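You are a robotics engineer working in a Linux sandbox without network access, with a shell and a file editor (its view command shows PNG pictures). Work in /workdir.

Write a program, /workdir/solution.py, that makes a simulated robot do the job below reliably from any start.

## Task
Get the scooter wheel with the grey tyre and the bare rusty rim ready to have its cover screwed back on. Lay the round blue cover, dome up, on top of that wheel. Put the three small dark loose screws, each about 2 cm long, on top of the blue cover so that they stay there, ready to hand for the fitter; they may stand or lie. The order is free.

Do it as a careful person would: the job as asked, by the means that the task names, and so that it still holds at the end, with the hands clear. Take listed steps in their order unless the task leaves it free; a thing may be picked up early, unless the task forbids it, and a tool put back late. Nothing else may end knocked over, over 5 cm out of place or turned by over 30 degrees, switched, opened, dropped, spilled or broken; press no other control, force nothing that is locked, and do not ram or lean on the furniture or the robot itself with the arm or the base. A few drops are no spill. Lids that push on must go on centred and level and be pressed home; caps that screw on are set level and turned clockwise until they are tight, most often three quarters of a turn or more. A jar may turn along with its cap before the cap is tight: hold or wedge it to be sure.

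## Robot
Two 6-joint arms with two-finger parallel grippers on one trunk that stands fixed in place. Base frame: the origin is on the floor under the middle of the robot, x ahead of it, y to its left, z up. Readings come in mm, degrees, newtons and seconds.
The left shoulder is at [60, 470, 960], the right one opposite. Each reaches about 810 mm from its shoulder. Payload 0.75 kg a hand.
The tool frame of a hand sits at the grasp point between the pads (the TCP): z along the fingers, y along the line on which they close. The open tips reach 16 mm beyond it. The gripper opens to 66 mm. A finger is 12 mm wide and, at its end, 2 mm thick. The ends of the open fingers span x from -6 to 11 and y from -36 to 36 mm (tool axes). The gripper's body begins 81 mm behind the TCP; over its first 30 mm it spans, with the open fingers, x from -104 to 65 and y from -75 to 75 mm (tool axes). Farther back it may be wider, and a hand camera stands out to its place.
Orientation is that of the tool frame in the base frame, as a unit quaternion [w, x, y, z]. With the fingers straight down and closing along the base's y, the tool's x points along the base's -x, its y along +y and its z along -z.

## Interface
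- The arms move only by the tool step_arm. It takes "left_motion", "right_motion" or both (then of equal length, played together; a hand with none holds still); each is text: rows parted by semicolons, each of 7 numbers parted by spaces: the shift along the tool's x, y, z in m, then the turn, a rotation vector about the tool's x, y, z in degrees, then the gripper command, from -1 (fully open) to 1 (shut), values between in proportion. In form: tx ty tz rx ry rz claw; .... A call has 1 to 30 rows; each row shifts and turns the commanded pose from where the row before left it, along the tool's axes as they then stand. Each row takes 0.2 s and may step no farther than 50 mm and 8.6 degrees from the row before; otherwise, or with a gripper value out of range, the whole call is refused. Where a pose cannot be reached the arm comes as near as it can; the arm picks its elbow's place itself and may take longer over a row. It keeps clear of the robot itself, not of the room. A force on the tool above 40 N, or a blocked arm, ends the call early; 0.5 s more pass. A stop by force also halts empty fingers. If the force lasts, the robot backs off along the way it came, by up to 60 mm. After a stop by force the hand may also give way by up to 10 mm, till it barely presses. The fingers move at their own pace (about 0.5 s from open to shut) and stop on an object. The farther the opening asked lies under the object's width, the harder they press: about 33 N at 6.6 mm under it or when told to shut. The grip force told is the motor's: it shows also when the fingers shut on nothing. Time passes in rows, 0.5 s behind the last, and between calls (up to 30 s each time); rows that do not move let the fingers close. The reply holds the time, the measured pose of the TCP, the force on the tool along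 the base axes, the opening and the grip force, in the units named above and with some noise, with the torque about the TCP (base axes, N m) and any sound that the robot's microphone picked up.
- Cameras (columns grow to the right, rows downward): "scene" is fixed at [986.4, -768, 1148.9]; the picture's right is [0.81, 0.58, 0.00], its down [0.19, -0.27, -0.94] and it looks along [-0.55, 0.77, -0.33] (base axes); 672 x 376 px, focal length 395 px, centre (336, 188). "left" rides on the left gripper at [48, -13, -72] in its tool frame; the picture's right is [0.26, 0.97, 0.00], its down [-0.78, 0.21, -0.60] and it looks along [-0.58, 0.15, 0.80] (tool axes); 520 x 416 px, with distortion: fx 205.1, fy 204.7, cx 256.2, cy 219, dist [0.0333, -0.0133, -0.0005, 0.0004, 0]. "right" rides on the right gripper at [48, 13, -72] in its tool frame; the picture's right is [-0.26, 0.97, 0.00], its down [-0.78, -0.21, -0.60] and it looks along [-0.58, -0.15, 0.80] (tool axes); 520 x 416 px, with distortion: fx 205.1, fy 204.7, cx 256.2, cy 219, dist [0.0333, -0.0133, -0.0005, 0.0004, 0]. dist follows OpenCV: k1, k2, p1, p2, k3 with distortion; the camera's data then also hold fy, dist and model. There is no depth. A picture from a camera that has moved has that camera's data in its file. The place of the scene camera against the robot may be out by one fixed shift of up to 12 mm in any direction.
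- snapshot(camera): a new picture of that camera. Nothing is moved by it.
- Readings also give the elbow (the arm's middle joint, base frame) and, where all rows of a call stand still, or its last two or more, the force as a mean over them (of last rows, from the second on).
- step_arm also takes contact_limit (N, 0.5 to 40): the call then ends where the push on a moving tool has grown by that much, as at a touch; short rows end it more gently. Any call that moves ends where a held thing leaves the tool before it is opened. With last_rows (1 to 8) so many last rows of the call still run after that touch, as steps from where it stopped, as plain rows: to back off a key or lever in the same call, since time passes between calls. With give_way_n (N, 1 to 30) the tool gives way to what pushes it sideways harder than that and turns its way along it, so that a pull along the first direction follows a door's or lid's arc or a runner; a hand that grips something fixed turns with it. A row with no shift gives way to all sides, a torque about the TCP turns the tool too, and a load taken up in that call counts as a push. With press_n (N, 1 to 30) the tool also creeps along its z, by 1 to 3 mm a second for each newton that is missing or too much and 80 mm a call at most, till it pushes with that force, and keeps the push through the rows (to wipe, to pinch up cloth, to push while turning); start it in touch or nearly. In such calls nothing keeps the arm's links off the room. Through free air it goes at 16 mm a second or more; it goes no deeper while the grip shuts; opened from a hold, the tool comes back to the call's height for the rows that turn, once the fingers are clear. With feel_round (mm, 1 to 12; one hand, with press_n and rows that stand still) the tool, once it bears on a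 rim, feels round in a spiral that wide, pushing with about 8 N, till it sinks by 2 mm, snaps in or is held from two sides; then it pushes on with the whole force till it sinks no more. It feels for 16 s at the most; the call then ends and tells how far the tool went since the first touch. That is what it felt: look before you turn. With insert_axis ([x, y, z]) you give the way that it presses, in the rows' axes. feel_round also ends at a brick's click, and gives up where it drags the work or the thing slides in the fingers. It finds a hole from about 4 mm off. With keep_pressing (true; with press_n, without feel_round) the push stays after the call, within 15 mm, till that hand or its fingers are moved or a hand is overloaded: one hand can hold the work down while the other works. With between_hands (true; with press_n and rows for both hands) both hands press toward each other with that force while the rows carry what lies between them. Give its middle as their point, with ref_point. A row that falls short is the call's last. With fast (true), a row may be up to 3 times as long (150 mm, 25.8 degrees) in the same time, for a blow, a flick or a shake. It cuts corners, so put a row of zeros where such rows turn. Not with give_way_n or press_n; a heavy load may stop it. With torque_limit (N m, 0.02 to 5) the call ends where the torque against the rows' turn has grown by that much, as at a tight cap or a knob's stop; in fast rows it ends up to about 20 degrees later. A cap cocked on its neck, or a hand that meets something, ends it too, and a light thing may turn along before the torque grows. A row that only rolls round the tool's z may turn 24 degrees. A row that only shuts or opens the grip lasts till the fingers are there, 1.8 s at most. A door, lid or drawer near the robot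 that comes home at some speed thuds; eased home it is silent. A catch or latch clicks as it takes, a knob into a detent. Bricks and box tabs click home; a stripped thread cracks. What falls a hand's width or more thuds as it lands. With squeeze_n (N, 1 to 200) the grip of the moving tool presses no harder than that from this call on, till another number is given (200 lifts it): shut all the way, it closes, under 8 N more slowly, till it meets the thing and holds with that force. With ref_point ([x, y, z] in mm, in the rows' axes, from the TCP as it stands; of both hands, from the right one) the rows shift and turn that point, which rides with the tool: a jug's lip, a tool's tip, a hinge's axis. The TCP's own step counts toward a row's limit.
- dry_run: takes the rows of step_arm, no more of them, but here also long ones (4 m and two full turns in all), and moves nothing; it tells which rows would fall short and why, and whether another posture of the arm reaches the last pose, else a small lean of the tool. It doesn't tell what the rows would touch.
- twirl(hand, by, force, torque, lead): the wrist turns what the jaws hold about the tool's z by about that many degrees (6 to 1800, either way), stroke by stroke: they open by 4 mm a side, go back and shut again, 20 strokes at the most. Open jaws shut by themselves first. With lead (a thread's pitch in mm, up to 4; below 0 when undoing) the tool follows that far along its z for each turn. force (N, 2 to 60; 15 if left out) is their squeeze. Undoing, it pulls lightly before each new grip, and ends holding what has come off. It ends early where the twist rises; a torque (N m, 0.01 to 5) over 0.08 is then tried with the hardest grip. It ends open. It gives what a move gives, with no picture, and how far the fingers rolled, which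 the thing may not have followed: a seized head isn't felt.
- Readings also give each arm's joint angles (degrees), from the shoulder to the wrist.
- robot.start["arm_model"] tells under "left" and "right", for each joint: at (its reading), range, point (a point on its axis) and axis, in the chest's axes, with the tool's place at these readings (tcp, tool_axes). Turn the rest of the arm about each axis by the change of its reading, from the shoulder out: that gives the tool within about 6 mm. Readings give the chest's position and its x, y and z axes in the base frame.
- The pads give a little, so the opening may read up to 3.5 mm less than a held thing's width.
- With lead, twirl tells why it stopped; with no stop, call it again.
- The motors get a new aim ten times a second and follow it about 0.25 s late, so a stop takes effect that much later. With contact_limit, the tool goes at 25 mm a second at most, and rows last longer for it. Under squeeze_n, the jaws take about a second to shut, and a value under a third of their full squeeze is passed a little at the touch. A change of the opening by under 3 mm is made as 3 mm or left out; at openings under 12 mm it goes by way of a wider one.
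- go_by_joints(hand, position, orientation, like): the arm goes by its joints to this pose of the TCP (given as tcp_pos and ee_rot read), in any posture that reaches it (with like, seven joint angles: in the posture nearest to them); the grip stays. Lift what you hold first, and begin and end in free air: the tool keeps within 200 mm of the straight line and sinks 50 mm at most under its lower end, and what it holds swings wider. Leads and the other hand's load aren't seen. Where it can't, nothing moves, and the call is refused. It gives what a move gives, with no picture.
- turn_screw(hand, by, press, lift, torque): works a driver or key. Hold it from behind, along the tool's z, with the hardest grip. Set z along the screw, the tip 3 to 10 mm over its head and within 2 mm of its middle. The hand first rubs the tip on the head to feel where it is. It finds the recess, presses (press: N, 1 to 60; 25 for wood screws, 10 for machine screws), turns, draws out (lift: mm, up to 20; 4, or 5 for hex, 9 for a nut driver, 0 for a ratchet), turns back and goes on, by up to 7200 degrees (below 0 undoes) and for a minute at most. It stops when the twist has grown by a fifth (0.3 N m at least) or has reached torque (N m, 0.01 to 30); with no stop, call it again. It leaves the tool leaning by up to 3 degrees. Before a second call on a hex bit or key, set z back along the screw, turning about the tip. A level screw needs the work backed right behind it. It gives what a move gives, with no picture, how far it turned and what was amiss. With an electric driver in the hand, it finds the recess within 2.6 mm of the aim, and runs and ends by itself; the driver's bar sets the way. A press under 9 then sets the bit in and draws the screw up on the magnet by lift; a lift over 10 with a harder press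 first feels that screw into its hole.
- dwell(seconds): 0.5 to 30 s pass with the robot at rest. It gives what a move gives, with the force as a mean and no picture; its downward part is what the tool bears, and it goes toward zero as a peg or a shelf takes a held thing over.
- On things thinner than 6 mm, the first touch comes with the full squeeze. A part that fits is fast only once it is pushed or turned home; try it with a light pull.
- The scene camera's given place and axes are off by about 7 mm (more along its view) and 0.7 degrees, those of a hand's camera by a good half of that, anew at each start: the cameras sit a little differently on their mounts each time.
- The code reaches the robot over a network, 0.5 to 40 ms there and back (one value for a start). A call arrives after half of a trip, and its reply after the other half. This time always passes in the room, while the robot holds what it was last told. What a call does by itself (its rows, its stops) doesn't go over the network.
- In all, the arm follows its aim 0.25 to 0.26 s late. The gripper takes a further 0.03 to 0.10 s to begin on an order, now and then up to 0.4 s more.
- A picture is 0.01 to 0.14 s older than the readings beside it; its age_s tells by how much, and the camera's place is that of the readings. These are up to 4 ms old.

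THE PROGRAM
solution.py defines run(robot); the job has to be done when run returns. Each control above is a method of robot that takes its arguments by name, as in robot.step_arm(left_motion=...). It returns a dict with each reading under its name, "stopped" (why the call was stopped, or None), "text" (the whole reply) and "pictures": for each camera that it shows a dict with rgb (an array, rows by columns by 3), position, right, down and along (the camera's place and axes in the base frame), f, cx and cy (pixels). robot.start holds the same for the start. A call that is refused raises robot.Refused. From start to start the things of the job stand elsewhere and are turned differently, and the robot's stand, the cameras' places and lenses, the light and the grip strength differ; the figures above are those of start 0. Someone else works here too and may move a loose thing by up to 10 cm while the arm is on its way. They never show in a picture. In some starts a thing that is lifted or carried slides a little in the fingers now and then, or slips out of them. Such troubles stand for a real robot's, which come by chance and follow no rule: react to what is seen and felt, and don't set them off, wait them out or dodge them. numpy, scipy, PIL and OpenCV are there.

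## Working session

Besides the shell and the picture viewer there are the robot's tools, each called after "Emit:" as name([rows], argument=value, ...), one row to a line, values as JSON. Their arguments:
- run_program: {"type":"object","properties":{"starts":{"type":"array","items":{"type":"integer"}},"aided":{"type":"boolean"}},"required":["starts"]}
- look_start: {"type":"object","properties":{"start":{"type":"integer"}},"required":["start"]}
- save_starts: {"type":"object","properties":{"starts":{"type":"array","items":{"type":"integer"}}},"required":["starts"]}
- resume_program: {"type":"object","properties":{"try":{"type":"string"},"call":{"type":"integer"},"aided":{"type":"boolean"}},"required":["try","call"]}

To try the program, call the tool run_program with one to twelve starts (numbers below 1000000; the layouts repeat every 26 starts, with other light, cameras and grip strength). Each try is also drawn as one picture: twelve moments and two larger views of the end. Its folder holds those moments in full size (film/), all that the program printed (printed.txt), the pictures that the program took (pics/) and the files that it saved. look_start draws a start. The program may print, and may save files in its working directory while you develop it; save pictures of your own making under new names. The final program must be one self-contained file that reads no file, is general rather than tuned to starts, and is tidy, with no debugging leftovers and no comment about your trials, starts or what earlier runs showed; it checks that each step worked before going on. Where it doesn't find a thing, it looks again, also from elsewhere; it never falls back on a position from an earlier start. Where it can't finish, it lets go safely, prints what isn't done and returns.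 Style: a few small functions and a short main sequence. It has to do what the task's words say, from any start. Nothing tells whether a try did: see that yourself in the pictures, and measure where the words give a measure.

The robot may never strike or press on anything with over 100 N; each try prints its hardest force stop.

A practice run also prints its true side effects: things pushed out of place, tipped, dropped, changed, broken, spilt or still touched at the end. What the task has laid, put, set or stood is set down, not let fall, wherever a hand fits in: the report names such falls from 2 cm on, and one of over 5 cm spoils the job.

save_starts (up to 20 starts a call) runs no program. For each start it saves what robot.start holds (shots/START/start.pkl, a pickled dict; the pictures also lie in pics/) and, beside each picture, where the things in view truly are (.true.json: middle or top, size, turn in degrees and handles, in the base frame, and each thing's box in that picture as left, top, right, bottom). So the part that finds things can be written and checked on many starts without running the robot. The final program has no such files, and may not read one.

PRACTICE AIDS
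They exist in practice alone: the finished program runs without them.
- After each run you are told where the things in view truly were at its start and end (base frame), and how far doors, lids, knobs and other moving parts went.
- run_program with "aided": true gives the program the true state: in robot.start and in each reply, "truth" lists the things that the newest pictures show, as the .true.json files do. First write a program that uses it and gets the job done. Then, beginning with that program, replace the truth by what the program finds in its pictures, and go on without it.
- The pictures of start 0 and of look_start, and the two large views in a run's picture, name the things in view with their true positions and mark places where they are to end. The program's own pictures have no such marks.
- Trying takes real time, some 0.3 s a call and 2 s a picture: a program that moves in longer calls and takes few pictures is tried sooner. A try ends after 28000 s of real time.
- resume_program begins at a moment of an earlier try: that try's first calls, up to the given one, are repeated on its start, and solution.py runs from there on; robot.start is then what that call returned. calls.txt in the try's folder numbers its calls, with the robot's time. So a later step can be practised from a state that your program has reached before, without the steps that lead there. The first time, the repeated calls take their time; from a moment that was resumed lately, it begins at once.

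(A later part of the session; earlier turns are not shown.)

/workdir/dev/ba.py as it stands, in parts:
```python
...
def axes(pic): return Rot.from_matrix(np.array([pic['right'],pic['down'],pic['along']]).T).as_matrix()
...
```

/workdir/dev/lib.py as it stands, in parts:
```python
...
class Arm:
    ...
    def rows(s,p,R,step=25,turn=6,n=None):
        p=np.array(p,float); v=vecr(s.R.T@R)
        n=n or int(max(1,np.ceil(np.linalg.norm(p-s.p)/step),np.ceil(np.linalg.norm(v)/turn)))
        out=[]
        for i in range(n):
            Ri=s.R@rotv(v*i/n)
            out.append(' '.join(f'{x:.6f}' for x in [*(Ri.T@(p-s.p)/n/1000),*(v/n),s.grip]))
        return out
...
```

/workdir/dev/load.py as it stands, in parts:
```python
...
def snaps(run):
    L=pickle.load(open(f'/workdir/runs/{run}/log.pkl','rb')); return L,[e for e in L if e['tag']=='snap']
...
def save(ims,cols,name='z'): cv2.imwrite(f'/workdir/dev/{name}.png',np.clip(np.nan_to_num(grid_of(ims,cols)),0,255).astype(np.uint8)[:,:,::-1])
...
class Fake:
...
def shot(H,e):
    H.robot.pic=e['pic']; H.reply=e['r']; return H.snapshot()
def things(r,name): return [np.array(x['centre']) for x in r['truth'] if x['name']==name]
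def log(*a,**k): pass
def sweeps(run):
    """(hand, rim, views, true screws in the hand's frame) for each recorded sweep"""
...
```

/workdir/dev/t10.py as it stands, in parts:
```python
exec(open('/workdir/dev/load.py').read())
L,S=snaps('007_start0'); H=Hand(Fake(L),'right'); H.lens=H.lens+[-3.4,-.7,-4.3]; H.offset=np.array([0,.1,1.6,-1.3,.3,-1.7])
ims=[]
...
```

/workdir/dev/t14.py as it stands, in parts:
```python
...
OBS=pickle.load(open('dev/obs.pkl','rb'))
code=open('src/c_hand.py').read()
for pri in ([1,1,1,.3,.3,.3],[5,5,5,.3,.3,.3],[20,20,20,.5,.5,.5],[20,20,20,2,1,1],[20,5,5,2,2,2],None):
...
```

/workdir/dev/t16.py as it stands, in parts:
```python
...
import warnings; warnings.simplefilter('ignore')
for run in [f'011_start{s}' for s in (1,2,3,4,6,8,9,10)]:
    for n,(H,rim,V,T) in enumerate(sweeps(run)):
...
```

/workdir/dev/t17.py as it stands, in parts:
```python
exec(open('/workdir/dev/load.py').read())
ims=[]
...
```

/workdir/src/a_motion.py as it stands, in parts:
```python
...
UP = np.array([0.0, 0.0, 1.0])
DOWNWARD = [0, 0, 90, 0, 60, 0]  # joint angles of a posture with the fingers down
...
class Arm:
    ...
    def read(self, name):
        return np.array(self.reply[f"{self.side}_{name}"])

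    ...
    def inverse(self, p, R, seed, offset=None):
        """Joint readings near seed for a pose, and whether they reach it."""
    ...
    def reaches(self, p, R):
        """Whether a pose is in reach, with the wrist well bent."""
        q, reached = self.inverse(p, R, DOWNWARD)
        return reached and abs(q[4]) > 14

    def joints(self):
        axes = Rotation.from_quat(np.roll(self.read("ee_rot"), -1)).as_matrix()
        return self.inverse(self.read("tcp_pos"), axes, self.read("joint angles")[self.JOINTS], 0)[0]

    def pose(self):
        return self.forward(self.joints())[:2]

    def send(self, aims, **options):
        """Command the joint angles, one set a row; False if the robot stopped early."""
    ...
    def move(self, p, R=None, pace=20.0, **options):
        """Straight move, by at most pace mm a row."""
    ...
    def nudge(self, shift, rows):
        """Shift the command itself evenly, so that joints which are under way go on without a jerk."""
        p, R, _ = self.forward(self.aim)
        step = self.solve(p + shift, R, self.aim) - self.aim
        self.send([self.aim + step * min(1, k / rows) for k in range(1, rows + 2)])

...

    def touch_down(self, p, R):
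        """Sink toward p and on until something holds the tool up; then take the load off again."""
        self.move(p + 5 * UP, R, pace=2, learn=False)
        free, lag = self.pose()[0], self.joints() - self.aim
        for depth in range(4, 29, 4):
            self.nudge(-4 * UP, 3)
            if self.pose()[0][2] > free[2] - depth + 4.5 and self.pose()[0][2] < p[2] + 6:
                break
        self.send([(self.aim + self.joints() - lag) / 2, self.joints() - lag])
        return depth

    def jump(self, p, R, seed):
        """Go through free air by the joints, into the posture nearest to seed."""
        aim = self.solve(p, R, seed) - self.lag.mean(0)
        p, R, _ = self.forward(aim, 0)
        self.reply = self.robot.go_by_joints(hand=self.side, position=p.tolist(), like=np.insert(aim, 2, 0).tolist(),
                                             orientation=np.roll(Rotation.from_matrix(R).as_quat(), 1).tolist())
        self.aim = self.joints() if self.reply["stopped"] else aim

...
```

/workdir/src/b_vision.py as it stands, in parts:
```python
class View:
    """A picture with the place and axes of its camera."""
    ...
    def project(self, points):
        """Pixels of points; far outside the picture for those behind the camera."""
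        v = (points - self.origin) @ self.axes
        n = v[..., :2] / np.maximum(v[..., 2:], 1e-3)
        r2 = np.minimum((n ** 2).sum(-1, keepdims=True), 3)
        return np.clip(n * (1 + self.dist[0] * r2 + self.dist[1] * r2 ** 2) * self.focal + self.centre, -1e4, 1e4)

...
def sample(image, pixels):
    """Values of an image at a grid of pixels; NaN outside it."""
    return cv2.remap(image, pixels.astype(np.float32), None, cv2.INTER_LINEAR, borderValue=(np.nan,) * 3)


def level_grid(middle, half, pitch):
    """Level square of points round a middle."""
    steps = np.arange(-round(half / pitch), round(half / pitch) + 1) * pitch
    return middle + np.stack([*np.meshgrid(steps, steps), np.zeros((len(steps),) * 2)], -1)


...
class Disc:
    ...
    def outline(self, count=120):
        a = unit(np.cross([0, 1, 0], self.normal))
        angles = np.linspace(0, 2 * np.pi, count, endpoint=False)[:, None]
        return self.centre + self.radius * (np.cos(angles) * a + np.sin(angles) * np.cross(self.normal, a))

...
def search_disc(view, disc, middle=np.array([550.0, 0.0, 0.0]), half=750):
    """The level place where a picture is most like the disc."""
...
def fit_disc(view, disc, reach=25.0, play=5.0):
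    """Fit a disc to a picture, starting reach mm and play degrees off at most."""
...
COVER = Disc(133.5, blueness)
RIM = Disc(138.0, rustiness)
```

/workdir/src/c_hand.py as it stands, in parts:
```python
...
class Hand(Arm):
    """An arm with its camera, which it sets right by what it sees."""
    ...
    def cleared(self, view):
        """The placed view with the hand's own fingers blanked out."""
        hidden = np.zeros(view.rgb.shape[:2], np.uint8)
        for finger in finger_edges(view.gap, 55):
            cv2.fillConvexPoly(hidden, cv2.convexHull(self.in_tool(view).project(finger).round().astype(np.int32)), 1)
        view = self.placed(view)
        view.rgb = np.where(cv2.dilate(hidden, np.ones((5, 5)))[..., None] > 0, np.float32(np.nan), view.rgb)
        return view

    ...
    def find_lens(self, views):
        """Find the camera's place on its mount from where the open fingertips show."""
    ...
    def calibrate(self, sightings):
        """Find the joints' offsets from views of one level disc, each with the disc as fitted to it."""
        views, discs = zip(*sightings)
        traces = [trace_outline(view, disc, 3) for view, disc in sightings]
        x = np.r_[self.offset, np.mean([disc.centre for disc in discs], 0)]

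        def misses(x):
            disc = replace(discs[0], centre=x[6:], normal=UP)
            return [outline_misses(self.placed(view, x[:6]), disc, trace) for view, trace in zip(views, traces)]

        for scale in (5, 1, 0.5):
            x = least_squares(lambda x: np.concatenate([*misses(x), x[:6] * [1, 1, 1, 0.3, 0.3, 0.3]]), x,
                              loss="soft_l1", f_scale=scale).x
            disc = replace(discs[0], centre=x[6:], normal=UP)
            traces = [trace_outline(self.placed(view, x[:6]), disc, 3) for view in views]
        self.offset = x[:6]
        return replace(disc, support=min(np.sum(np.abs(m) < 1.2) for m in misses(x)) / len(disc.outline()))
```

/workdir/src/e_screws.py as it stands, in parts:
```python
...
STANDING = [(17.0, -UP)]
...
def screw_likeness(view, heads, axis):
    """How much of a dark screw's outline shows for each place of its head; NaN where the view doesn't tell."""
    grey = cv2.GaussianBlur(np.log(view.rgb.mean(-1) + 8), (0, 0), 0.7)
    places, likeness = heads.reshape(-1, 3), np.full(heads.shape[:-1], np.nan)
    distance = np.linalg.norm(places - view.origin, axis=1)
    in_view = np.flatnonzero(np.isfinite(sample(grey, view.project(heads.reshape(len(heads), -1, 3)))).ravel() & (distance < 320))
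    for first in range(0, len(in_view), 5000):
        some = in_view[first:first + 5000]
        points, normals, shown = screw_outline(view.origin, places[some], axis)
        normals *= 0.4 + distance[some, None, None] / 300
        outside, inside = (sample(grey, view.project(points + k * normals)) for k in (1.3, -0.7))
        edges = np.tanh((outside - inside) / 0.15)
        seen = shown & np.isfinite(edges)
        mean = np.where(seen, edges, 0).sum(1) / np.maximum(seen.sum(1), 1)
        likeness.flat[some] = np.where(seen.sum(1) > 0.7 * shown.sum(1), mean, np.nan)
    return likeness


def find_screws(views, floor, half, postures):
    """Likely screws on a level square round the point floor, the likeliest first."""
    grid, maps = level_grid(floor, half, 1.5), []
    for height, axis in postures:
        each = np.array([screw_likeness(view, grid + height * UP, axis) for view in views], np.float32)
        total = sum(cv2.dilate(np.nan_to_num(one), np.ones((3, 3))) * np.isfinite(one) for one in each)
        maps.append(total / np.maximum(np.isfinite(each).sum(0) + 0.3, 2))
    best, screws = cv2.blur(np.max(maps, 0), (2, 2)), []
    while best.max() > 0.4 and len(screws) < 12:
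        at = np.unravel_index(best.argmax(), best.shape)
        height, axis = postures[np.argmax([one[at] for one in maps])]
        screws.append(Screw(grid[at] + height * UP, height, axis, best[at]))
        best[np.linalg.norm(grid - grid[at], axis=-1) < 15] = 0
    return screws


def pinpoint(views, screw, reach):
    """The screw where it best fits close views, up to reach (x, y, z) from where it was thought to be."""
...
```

View /workdir/dev/z.png

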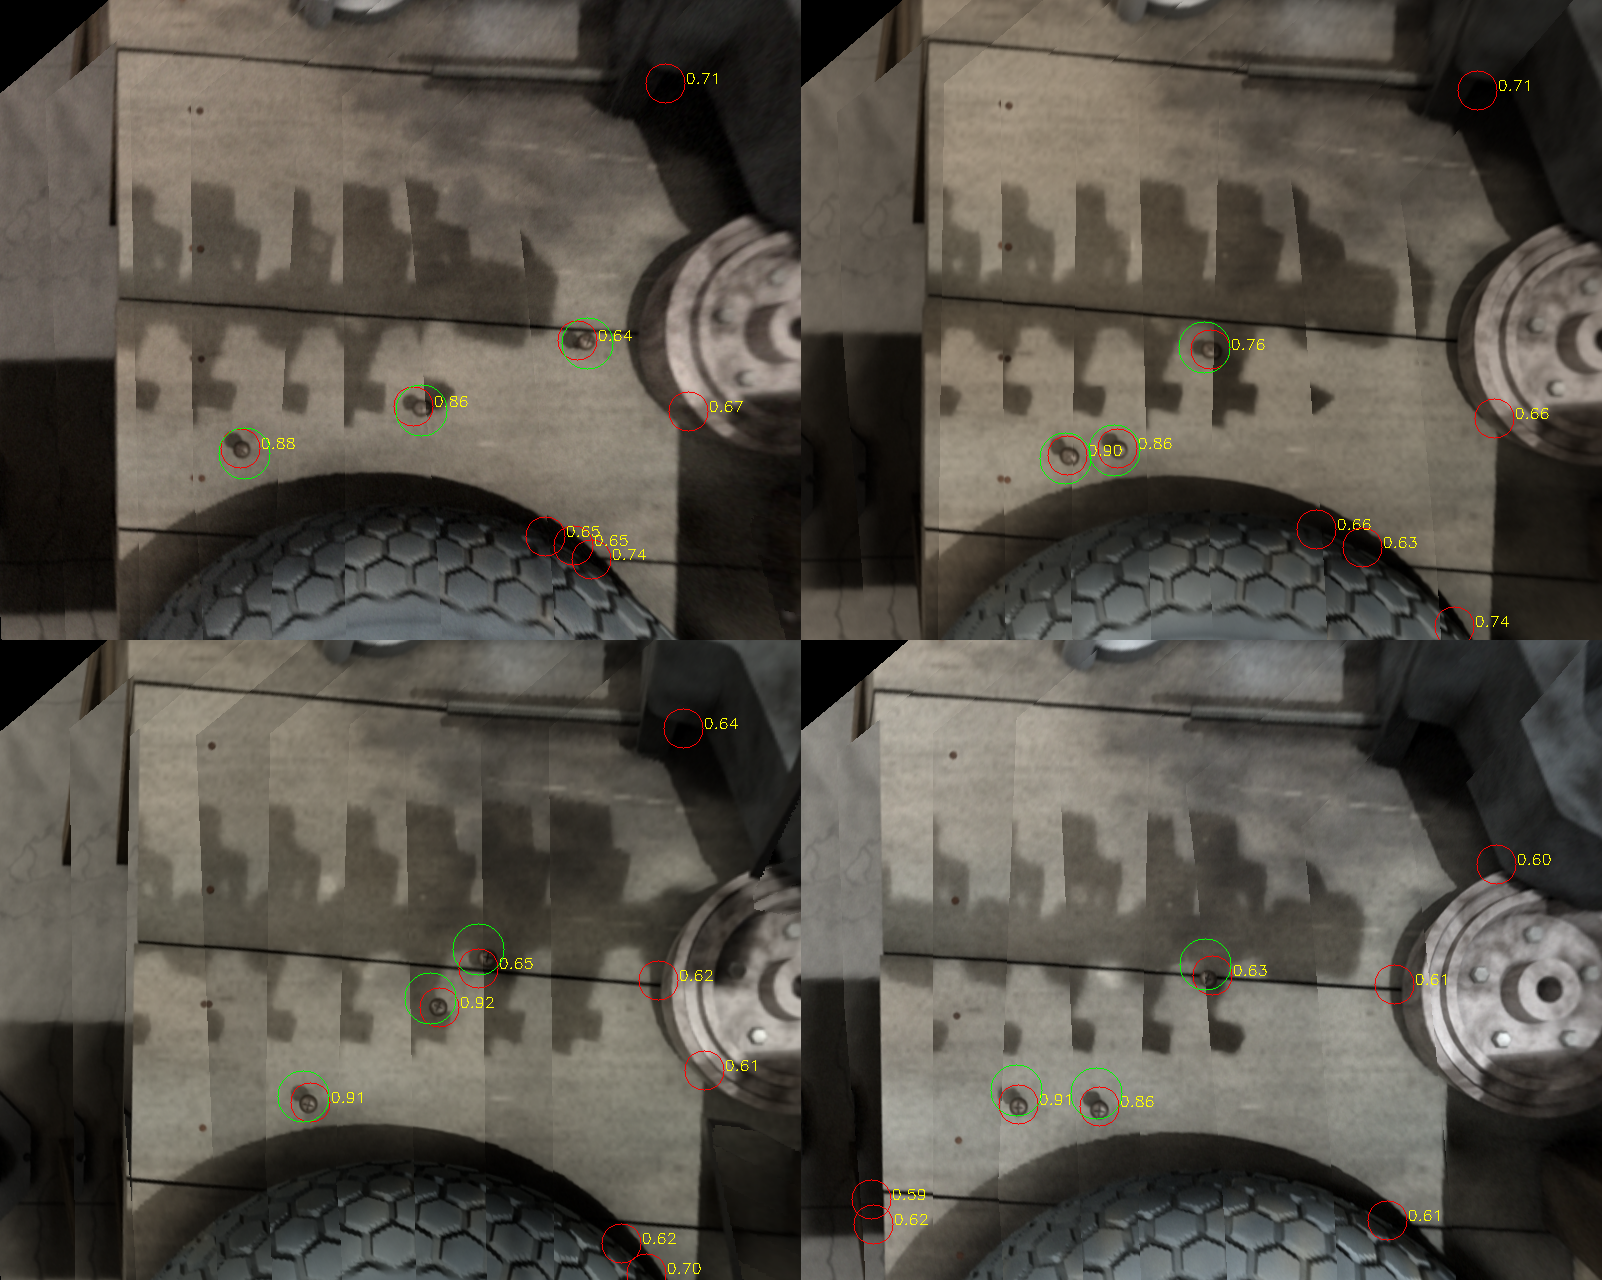

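```bash
cd /workdir; cat > dev/t18.py <<'E'
exec(open('/workdir/dev/load.py').read())
import warnings; warnings.simplefilter('ignore')
code=open('src/e_screws.py').read()
def masked(v,rim):
    a=np.radians(np.arange(0,360,3)); pts=np.vstack([rim+np.c_[r*np.cos(a),r*np.sin(a),0*a+z] for r,z in((214,-45),(205,-15),(180,4))])
    pts=pts[(pts-v.origin)@v.axes[:,2]>20]; m=np.zeros(v.rgb.shape[:2],np.uint8)
    cv2.fillConvexPoly(m,cv2.convexHull(v.project(pts).astype(np.int32)),1); v=copy(v); v.rgb=np.where(m[...,None]>0,np.float32(np.nan),v.rgb); return v
D=[(run,n,H,rim,[masked(v,rim) for v in V],T) for run in [f'011_start{s}' for s in (1,2,3,4,6,8,9,10)] for n,(H,rim,V,T) in enumerate(sweeps(run)) if n==0]
for w in (0,2,4):
    exec(code.replace("np.log(view.rgb.mean(-1) + 8)",f"np.log(view.rgb + 8) @ np.float32([-{w}, 1 + {w}, 0])").replace('distance < 320','distance < 260').replace('np.ones((3, 3))','np.ones((5, 5))'))
    print('w',w)
    for run,n,H,rim,V,T in D:
        F=find_screws(V,rim+[0,-320,-88],220,STANDING); tr,fa=[],[]
        for s in F:
            if np.linalg.norm((s.head-rim)[:2])<212: continue
            vs=sorted([v for v in V if np.isfinite(screw_likeness(v,s.head[None,None],s.axis)).all()],key=lambda v:np.linalg.norm(v.origin-s.head))[:3]
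            if len(vs)<2: continue
            q=pinpoint(vs,s,(10,10,10)); d=min(np.linalg.norm((q.head-c)[:2]) for c,_ in T)
            (tr if d<16 else fa).append(f'{s.likeness:.2f}/{q.likeness:.2f}'+(f'({(q.head-s.head)[2]:.0f})' if d<16 else ''))
        print(' ',run[4:],'T',*tr,'F',*fa[:4])
E
time python dev/t18.py
```

```text
w 0
  start1 T 0.91/0.98(-8) 0.87/0.95(-11) 0.68/0.74(-11) F 0.74/0.87 0.71/0.86 0.62/0.72 0.61/0.75
  start2 T 0.91/0.99(-3) 0.87/0.95(-5) 0.74/0.82(-2) 0.58/0.97(1) F 0.68/0.77 0.66/0.70 0.62/0.75 0.60/0.61
  start3 T 0.90/0.97(-3) 0.87/0.93(-4) 0.86/0.88(-11) 0.54/0.88(-11) F 0.66/0.74 0.62/0.69 0.59/0.65 0.59/0.64
  start4 T 0.92/1.00(-5) 0.90/1.00(-3) 0.88/0.96(-6) F 0.61/0.71 0.59/0.67 0.59/0.70 0.59/0.68
  start6 T 0.90/0.97(-4) 0.88/0.94(-3) 0.87/0.95(-9) 0.56/0.82(-11) 0.54/0.50(10) 0.52/0.78(-11) F 0.59/0.68 0.58/0.69 0.54/0.61 0.52/0.69
  start8 T 0.92/1.00(-6) 0.92/1.00(-7) 0.85/0.93(-11) F 0.63/0.73 0.63/0.73 0.61/0.65 0.60/0.73
  start9 T 0.90/0.97(-1) 0.90/0.98(2) 0.68/0.72(-0) 0.56/0.63(-11) F 0.62/0.68 0.60/0.65 0.57/0.61 0.55/0.66
  start10 T 0.91/0.97(1) 0.88/0.96(2) 0.67/0.64(-10) 0.58/0.96(-11) 0.56/0.66(11) F 0.68/0.68 0.65/0.64 0.64/0.66 0.61/0.71
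w 2
  start1 T 0.92/0.99(-8) 0.89/0.97(-11) 0.75/0.81(-11) F 0.74/0.89 0.70/0.86 0.61/0.75 0.59/0.56
  start2 T 0.92/1.00(-3) 0.90/0.97(-4) 0.79/0.86(-3) F 0.75/0.82 0.68/0.67 0.66/0.76 0.64/0.69
  start3 T 0.92/0.99(-7) 0.91/0.95(-11) 0.90/0.96(-4) 0.64/0.98(-0) 0.57/0.88(-11) F 0.66/0.75 0.65/0.70 0.61/0.67 0.60/0.68
  start4 T 0.93/1.00(-5) 0.90/1.00(-3) 0.90/0.98(-7) F 0.65/0.71 0.61/0.71 0.59/0.64 0.59/0.70
  start6 T 0.91/0.99(-4) 0.91/0.96(-2) 0.89/0.98(-9) 0.65/0.82(-11) 0.54/0.51(-5) F 0.61/0.70 0.58/0.69 0.55/0.70 0.55/0.61
  start8 T 0.93/1.00(-6) 0.93/1.00(-6) 0.89/0.98(-10) F 0.67/0.74 0.64/0.76 0.63/0.82 0.63/0.66
  start9 T 0.92/0.99(2) 0.92/0.99(-1) 0.71/0.83(-0) 0.55/0.81(-2) F 0.62/0.67 0.59/0.68 0.58/0.60 0.57/0.62
  start10 T 0.92/0.98(1) 0.90/0.98(3) 0.72/0.70(11) 0.66/0.98(0) F 0.71/0.71 0.68/0.67 0.62/0.71 0.61/0.69
w 4
  start1 T 0.92/1.00(-8) 0.90/0.98(-11) 0.79/0.87(-11) F 0.75/0.93 0.69/0.88 0.64/0.74 0.64/0.59
  start2 T 0.93/1.00(-4) 0.91/0.98(-6) 0.82/0.89(-3) F 0.76/0.85 0.72/0.83 0.66/0.86 0.65/0.85
  start3 T 0.93/0.98(-11) 0.92/1.00(-7) 0.91/0.98(-4) 0.65/0.99(-0) F 0.67/0.77 0.67/0.71 0.67/0.75 0.63/0.70
  start4 T 0.93/1.00(-5) 0.91/0.99(-5) 0.91/1.00(-3) F 0.68/0.73 0.61/0.68 0.61/0.65 0.60/0.72
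  start6 T 0.92/0.99(-4) 0.92/0.98(-4) 0.91/0.99(-8) 0.56/0.83(-11) 0.56/0.51(-5) 0.54/0.80(-11) F 0.63/0.73 0.63/0.72 0.59/0.74 0.57/0.70
  start8 T 0.93/1.00(-6) 0.93/1.00(-6) 0.90/0.99(-10) F 0.68/0.75 0.66/0.70 0.65/0.67 0.63/0.69
  start9 T 0.92/1.00(2) 0.92/0.99(-1) 0.78/0.88(0) F 0.64/0.70 0.59/0.64 0.59/0.61 0.58/0.67
  start10 T 0.92/0.99(1) 0.92/0.99(2) 0.77/0.73(-3) F 0.73/0.73 0.69/0.72 0.63/0.74 0.63/0.77
real	0m57.123s
user	0m55.520s
sys	0m3.519s
```

```bash
cd /workdir; python - <<'E'
exec(open('dev/load.py').read())
for run in ('010_start2','009_start0'):
    L,S=snaps(run)
    for i,e in enumerate(L):
        if e['tag']=='step_arm' and 'right_motion' in e['kw'] and e['r']['right_finger_gap']<21 and e['r']['right_tcp_pos'][1]>-200:
            r=e['r']; rows=np.array([[float(x) for x in row.split()] for row in e['kw']['right_motion'].split(';')])
            print(i,len(rows),round(np.linalg.norm(rows[:,:3].sum(0))*1000,1),r['right_tcp_pos'],r['right_contact_force'],r['right_finger_gap'])
    break
E
cat runs/011_start6/printed.txt | head -30; python - <<'E'
import pickle
L=pickle.load(open('/workdir/runs/010_start2/log.pkl','rb')); print(L[-3]['r']['text']); print(L[0]['r']['truth'])
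E
```

```text
91 18 278.0 [480.8, -62.8, 897.2] [-17.6, -18.8, -2.0] 8.7
92 7 37.8 [479.7, -62.3, 865.2] [5.1, 2.8, 6.2] 8.7
93 2 24.1 [480.6, -60.8, 865.6] [-4.9, -5.0, -5.1] 8.7
94 2 2.4 [481.1, -61.1, 866.1] [-7.2, -5.4, -6.5] 8.7
96 6 30.0 [479.7, -62.5, 857.2] [-0.3, 0.7, 4.4] 8.7
97 4 4.0 [480.4, -62.2, 854.2] [1.4, 1.8, 5.6] 8.7
98 4 4.0 [480.3, -62.2, 850.8] [3.6, 4.1, 6.2] 8.7
99 4 4.0 [480.7, -61.9, 848.3] [0.2, 0.6, 8.1] 8.7
100 4 4.0 [481.6, -61.0, 848.3] [1.4, 3.1, 9.7] 8.7
101 2 7.6 [481.8, -60.7, 848.3] [-0.1, 0.7, 5.9] 8.7
102 3 0.0 [481.7, -60.9, 847.9] [1.8, 2.1, 4.3] 13.7
103 3 0.0 [481.2, -60.7, 847.4] [1.5, 2.8, 4.3] 19.8
104 8 44.5 [478.8, -60.1, 862.5] [1.5, 0.1, -8.7] 19.8
105 5 26.3 [477.9, -59.9, 887.7] [-1.5, -2.0, -8.9] 19.8
124 23 374.2 [452.3, -37.3, 896.8] [-16.6, -19.9, -2.0] 10.6
125 7 37.8 [453.4, -37.4, 864.7] [3.6, 4.2, 5.7] 10.6
126 2 27.0 [453.2, -36.7, 867.8] [-6.2, -8.4, -7.0] 10.6
128 7 32.3 [453.2, -36.3, 859.2] [3.8, 4.3, 6.3] 10.6
129 4 4.0 [453.2, -35.9, 855.1] [3.8, 4.2, 6.1] 10.6
130 4 4.0 [453.2, -36.6, 851.0] [2.3, 2.0, 5.4] 10.6
131 4 4.0 [453.5, -36.0, 849.1] [1.4, 1.6, 7.6] 10.6
132 4 4.0 [454.7, -35.0, 848.8] [5.3, 5.0, 10.9] 10.6
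133 2 6.0 [454.9, -34.8, 848.8] [-5.3, -4.8, 6.7] 10.6
134 3 0.0 [454.4, -34.9, 847.1] [-0.1, 1.4, 3.8] 13.7
135 3 0.0 [454.1, -34.9, 846.6] [1.1, 2.9, 4.2] 19.6
136 8 46.9 [454.9, -36.3, 863.4] [-1.1, -2.3, -10.0] 19.6
137 5 26.7 [454.4, -36.7, 890.0] [-2.4, -2.0, -9.7] 19.6
37 40 [ 11.2  48.5  88.4  79.9  18.8 -96.7]
49 40 [  22.7   39.3  111.3  122.1   21.4 -141.9]
44 40 [  18.7   47.    91.8   86.4   18.5 -103.6]
  pinpoint [-9.  -5.6 -7.2] 0.75 | [613, -287, 730] tilt 0
  grip [-2.8 -0.7  0. ] 0.99 [0.  0.1 0.7] 10.6 | [614, -288, 730] tilt 1
   !! 86 90.8 None ['heard: thud']
dropped | [575, -220, 730] tilt 0
{'name': 'cover screw', 'centre': [421.0, -281.0, 725.0], 'size': [12.0, 12.0, 20.0], 'yaw': 107.0, 'tilt': 79, 'foot_top_z': [715.0, 734.0]}
Traceback (most recent call last):
  File "solution.py", line 703, in run
    try: (globals().get('experiment') or _run)(Spy(robot))
         ~~~~~~~~~~~~~~~~~~~~~~~~~~~~~~~~~~~~~^^^^^^^^^^^^
  File "solution.py", line 680, in experiment
    s=Screw(np.array(T[0]['centre'])+shift,17,-UP,1); print(T[0]); gy,lean=choose_grasp(right,s,spot,rim,S[1:]); s.head=s.head+UP*6; hover(s,attitude(gy,lean),gy)
                                                                                                                                     ~~~~~^^^^^^^^^^^^^^^^^^^^^^^^
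  File "solution.py", line 669, in hover
    right.move(s.head+sh,R); right.look()
    ~~~~~~~~~~^^^^^^^^^^^^^
  File "solution.py", line 142, in move
    return self.follow([(here + s * (p - here), axes @ turn(s * swing)) for s in shares], **options)
           ~~~~~~~~~~~^^^^^^^^^^^^^^^^^^^^^^^^^^^^^^^^^^^^^^^^^^^^^^^^^^^^^^^^^^^^^^^^^^^^^^^^^^^^^^
  File "solution.py", line 122, in follow
    q = self.solve(p, R, q)
  File "solution.py", line 89, in solve
    raise Trouble(f"the {self.side} hand cannot reach {p.round()}")
<run_path>.Trouble: the right hand cannot reach [ 419. -301.  765.]
time: 202.1
left_tcp_pos: [374.9, 464.9, 1092.1]
left_ee_rot: [0.035, -0.028, 0.999, -0.013]
left_contact_force: [-0.2, 0.6, -0.5]
left_moment: [0.0, 0.03, -0.01]
left_finger_gap: 65.9
left_grip_force: 0.2
left_joint angles: [0.0, -10.9, 0.0, 96.0, 1.4, 90.8, 3.2]
left_elbow: [61.8, 469.8, 1265.9]
right_tcp_pos: [368.6, -167.1, 1023.7]
right_ee_rot: [0.246, -0.366, 0.892, 0.1]
right_contact_force: [5.2, 3.8, -5.6]
right_moment: [0.28, -0.26, 0.02]
right_finger_gap: 65.5
right_grip_force: 0.1
right_joint angles: [44.4, -4.1, 0.0, 107.2, 0.1, 46.1, -0.3]
right_elbow: [87.0, -442.9, 1263.0]
right joints allow a turn about the tool's z of: [170.0, -170.0]
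chest position: [0.0, 0.0, 960.0]
chest axes: [[1.0, 0.0, 0.0], [0.0, 1.0, 0.0], [0.0, 0.0, 1.0]]
[{'name': 'wheel cover', 'centre': [500.0, 240.0, 901.0], 'size': [267.0, 267.0, 20.0], 'yaw': -90.0, 'tilt': 0, 'foot_top_z': [891.0, 911.0]}, {'name': 'scooter wheel', 'centre': [470.0, -70.0, 767.0], 'size': [434.0, 434.0, 94.0], 'yaw': -90.0, 'tilt': 0, 'foot_top_z': [720.0, 814.0]}, {'name': 'cover screw', 'centre': [420.0, -310.0, 730.0], 'size': [12.0, 12.0, 20.0], 'yaw': -108.0, 'tilt': 0, 'foot_top_z': [720.0, 740.0]}, {'name': 'cover screw', 'centre': [345.0, -319.0, 730.0], 'size': [12.0, 12.0, 20.0], 'yaw': -91.0, 'tilt': 0, 'foot_top_z': [720.0, 740.0]}, {'name': 'cover screw', 'centre': [466.0, -419.0, 730.0], 'size': [12.0, 12.0, 20.0], 'yaw': 93.0, 'tilt': 0, 'foot_top_z': [720.0, 740.0]}, {'name': 'spark plug', 'centre': [641.0, 551.0, 926.0], 'size': [24.0, 21.0, 64.0], 'yaw': -90.0, 'tilt': 0, 'foot_top_z': [894.0, 957.0]}, {'name': 'old engine', 'centre': [686.0, 744.0, 852.0], 'size': [566.0, 553.0, 263.0], 'yaw': -90.0, 'tilt': 0, 'foot_top_z': [720.0, 984.0]}, {'name': 'hammer', 'centre': [786.0, -177.0, 861.0], 'size': [237.0, 77.0, 22.0], 'yaw': -93.0, 'tilt': 0, 'foot_top_z': [850.0, 872.0]}, {'name': 'brake drum', 'centre': [712.0, -391.0, 738.0], 'size': [152.0, 152.0, 36.0], 'yaw': -90.0, 'tilt': 0, 'foot_top_z': [720.0, 756.0]}]
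```

```bash
cd /workdir; cat > dev/t19.py <<'E'
exec(open('/workdir/dev/load.py').read())
ims=[]
for run,i in (('009_start0',56),('009_start0',55),('010_start2',37),('010_start2',33)):
    L,S=snaps(run); H=Hand(Fake(L),'right'); N=[e for e in L if e['tag']=='note'][0]; H.lens,H.offset=N['lens'],N['offset']; rim=N['a'][0]
    v=H.cleared(shot(H,S[i])); G=level_grid(rim+UP*24,140,.7); im=sample(v.rgb,v.project(G)); ims.append(im)
    r,g,b=np.moveaxis(im,-1,0); m=np.nan_to_num((b-r)/(b+r+20),nan=1)
    ims.append(np.dstack([(m<.2)&(b<170),(m<.3)&(b<170),(m<.1)&(b<170)])*255.)
save(ims,4)
E
python dev/t19.py
```

```text
(no output)
```

View /workdir/dev/z.png

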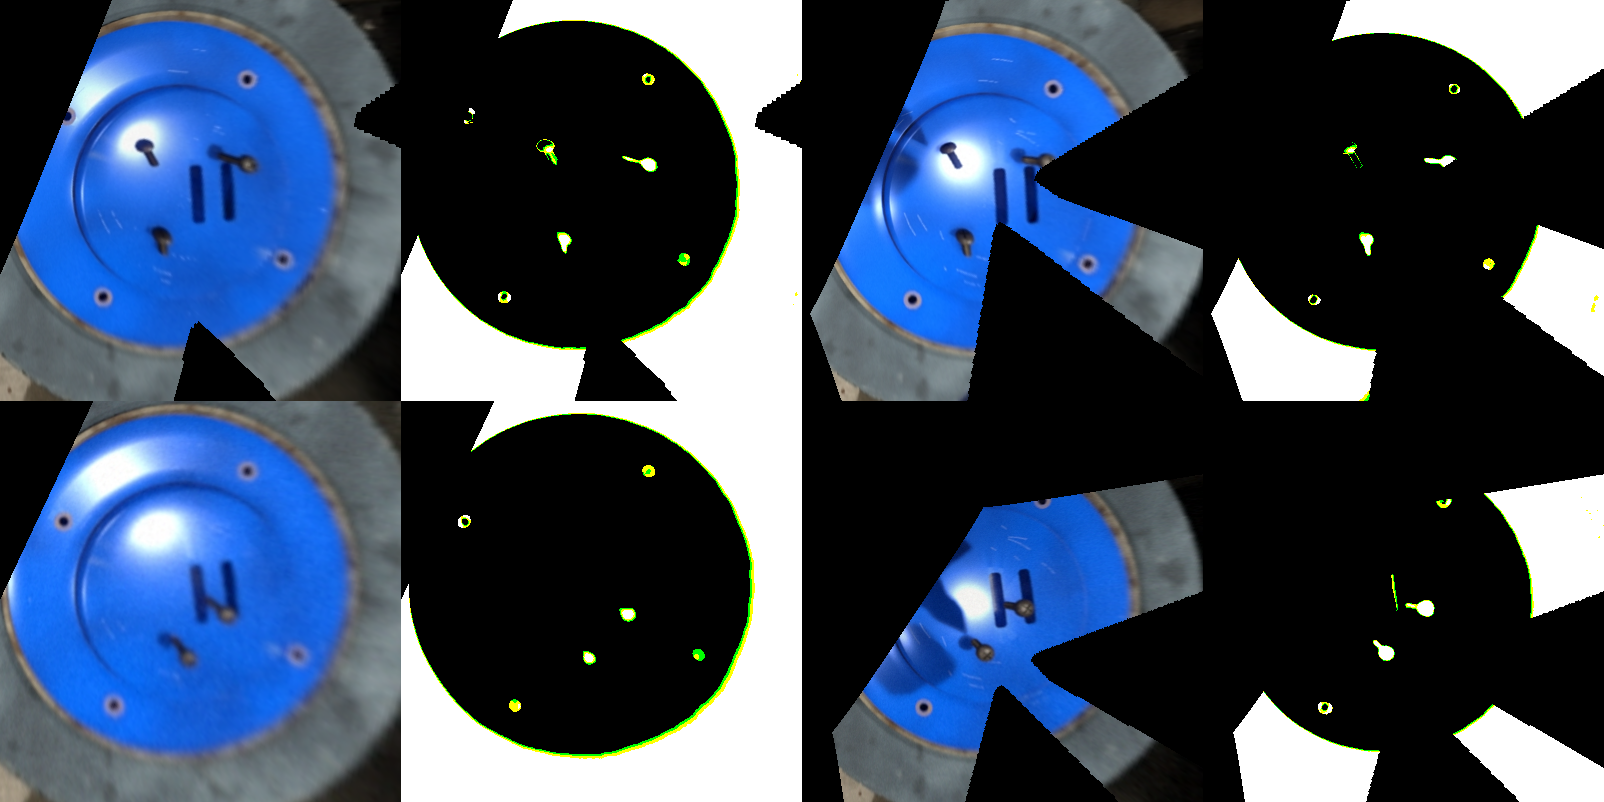

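```bash
cd /workdir; cp -r src src_old1; python - <<'E'
import re
p='src/a_motion.py'; s=open(p).read()
s=s.replace('''        """Whether a pose is in reach, with the wrist well bent."""
        q, reached = self.inverse(p, R, DOWNWARD)
        return reached and abs(q[4]) > 14
''','''        """Whether a pose is in reach, with the wrist well bent."""
        q, reached = self.inverse(p, R, DOWNWARD)
        return reached and q[4] > 15 and abs(q[3]) < 95
''')
a=s.index('    def touch_down'); b=s.index('    def jump')
s=s[:a]+'''    def touch_down(self, p, R, depth=40):
        """Come down to p and on until something holds the tool up, then take the load off; False if nothing does."""
        self.move(p, R, pace=3, learn=False)
        heights, lag = [self.pose()[0][2]], self.joints() - self.aim
        for sunk in range(4, depth + 1, 4):
            self.nudge(-4 * UP, 3)
            heights.append(self.pose()[0][2])
            if sunk > 4 and heights[-3] - heights[-1] < 3.5:
                self.send([(self.aim + self.joints() - lag) / 2, self.joints() - lag])
                return True
        return False

'''+s[b:]
open(p,'w').write(s)

p='src/c_hand.py'; s=open(p).read()
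s=s.replace('x[:6] * [1, 1, 1, 0.3, 0.3, 0.3]','x[:6] * [20, 20, 20, 0.5, 0.5, 0.5]')
s=s.replace('''        self.offset = x[:6]
        return replace(disc, support=min(np.sum(np.abs(m) < 1.2) for m in misses(x)) / len(disc.outline()))''','''        return x[:6], replace(disc, support=min(np.mean(np.abs(m) < 1.5) * len(m) for m in misses(x)) / len(disc.outline()))''')
open(p,'w').write(s)
E
cat > dev/t20.py <<'E'
exec(open('/workdir/dev/load.py').read())
code=open('src/c_hand.py').read()
for pri in ([1,1,1,.3,.3,.3],[5,5,5,.3,.3,.3],[20,20,20,.5,.5,.5]):
  exec(code.replace('[20, 20, 20, 0.5, 0.5, 0.5]',str(pri))); print(pri)
  for run in ('007_start0','008_start0','010_start1','010_start2','010_start3'):
    L,S=snaps(run); H=Hand(Fake(L),'left'); S=[e for e in S if e['hand']=='left']
    C=things(L[0]['r'],'wheel cover')[0]-[0,0,10]
    V=[shot(H,e) for e in S[:5]]
    if len(V)<5: continue
    H.find_lens(V[:2]); out=[]
    for vs in (V[:2],V[2:5]):
        vs=[H.cleared(v) for v in vs]; fits=[max([fit_disc(v,replace(COVER,centre=C,normal=UP),40),fit_disc(v,search_disc(v,COVER,C,300))],key=lambda d:d.support) for v in vs]
        H.offset,d=H.calibrate(list(zip(vs,fits))); out+=[H.offset,d.centre-C,round(d.support,2)]
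    print('  ',run,*out)
E
python dev/t20.py
```

```text
[1, 1, 1, 0.3, 0.3, 0.3]
   007_start0 [-0.   0.8 -1.3 -3.   3.1  4.6] [  0.4  13.6   4.3] 0.78 [ 0.  -0.3  1.8 -1.2  3.4  1.3] [-9.2 14.3 -6.7] 0.55
   008_start0 [-0.   0.7 -1.5 -2.9  3.3  4.4] [-0.3 13.   5.6] 0.78 [ 0.  -0.2  1.6 -1.2  3.4  1.3] [-8.5 14.5 -6.9] 0.55
   010_start2 [-0.   0.9 -1.3 -2.8  1.6 -0.6] [  6.1  11.3   4. ] 0.86 [-0.  -1.   2.1 -1.4  1.6 -3.5] [-3.3 12.8 -4.1] 0.6
   010_start3 [ 0.   0.3  0.3 -0.5 -0.8  2.7] [ 3.6  2.1 -2. ] 0.8 [ 0.  -0.6  1.4  0.2  0.1  1.4] [ 3.6  8.  -1.5] 0.51
[5, 5, 5, 0.3, 0.3, 0.3]
   007_start0 [-0.   0.4 -1.2 -2.7  3.3  4.2] [-2.3 11.6  6.3] 0.78 [-0.  -0.1  1.5 -1.3  3.3  1.3] [-8.6 13.9 -7.6] 0.55
   008_start0 [-0.   0.4 -1.4 -2.6  3.5  3.8] [-2.8 10.9  7. ] 0.78 [-0.  -0.   1.4 -1.3  3.4  1.3] [-8.  14.2 -7.5] 0.55
   010_start2 [ 0.   0.3 -0.1 -2.2  1.  -2.1] [-0.3  6.4  0.4] 0.87 [-0.  -0.8  1.9 -1.5  1.5 -3.5] [-3.  12.4 -4.4] 0.58
   010_start3 [ 0.   0.1  0.  -0.5 -0.6  2.8] [ 3.7  2.1  0.4] 0.8 [-0.  -0.1  0.9 -0.1 -0.   1.5] [ 4.4  8.1 -2.9] 0.51
[20, 20, 20, 0.5, 0.5, 0.5]
   007_start0 [ 0.   0.  -0.1 -1.8  2.9  3.4] [-7.9  6.4  1.7] 0.79 [-0.   0.   1.3 -1.4  3.3  1.4] [-8.2 13.5 -7.3] 0.54
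   008_start0 [ 0.   0.  -0.2 -1.8  3.   3.1] [-8.5  5.8  2.1] 0.79 [-0.   0.   1.3 -1.4  3.3  1.5] [-7.8 13.8 -7.2] 0.54
   010_start2 [ 0.   0.  -0.  -2.   1.1 -2.5] [-2.1  5.2  1.6] 0.87 [-0.  -0.   1.2 -1.9  1.3 -3.4] [-1.5 11.6 -5.7] 0.57
   010_start3 [ 0.   0.   0.  -0.4 -0.4  2.5] [ 2.9  1.1  1.7] 0.8 [-0.   0.   0.6 -0.3 -0.2  1.7] [ 4.5  7.8 -2.2] 0.49
```

```bash
cd /workdir; cat > dev/t21.py <<'E'
exec(open('/workdir/dev/load.py').read())
for run in [f'011_start{s}' for s in (1,2,3,4,6,8,9,10)]:
    L,S=snaps(run); out=[]
    R=[e for e in S if e['hand']=='right']
    for sel in (R[:3],R[3:11],[e for e in R if 24<e['r']['right_finger_gap']<28][:8]):
        H=Hand(Fake(L),'right'); s=H.find_lens([shot(H,e) for e in sel]); out+=[H.lens-H.given_lens,round(float(s),2)]
    print(run,*out)
sup=[]
for k in range(40):
    st=pickle.load(open(f'shots/{k}/start.pkl','rb')); v=View(st['pictures']['scene'])
    sup.append([int(100*fit_disc(v,search_disc(v,d)).support) for d in (COVER,RIM)])
print(np.array(sup).T)
E
python dev/t21.py
```

```text
011_start1 [ 0.9  0.9 -3.9] 0.52 [ 0.9  0.9 -4. ] 0.54 [ 0.6  0.9 -3.1] 0.45
011_start2 [-5.   1.1  2. ] 0.43 [-5.1  1.1  2. ] 0.61 [-5.2  1.   2.5] 0.45
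011_start3 [-2.2 -2.3 -5.5] 0.52 [-2.3 -2.4 -5. ] 0.57 [-2.6 -2.4 -3.7] 0.57
011_start4 [-5.  -2.9  3.8] 0.46 [-5.  -2.9  3.8] 0.61 [-5.3 -3.   5.1] 0.56
011_start6 [-5.8 -0.1  4.4] 0.49 [-5.9 -0.1  4.5] 0.51 [-6.5 -0.3  6.3] 0.38
011_start8 [-2.  -1.2 -2.5] 0.57 [-2.  -1.2 -2.6] 0.62 [-2.6 -1.4 -0.7] 0.58
011_start9 [-5.8  3.6  5. ] 0.53 [-6.1  3.6  5. ] 0.65 [-6.3  3.5  5.9] 0.61
011_start10 [-7.8 -2.9  7.9] 0.62 [-7.9 -3.   7.9] 0.53 [-8.4 -3.2  9.6] 0.46
[[ 100  100   94  100  100  100   96   80   90  100  100  100   85   94   93  100   88   95   92   95  100   85  100  100  100   96  100  100  100   85   96   97  100   99  100  100  100   92   98
   100]
 [ 100   95  100  100  100  100  100   81   98   95  100  100  100  100   90  100   82   89  100   99  100   95   95   99  100  100  100   90  100  100  100  100   96  100   96   99   99  100  100
   100]]
```

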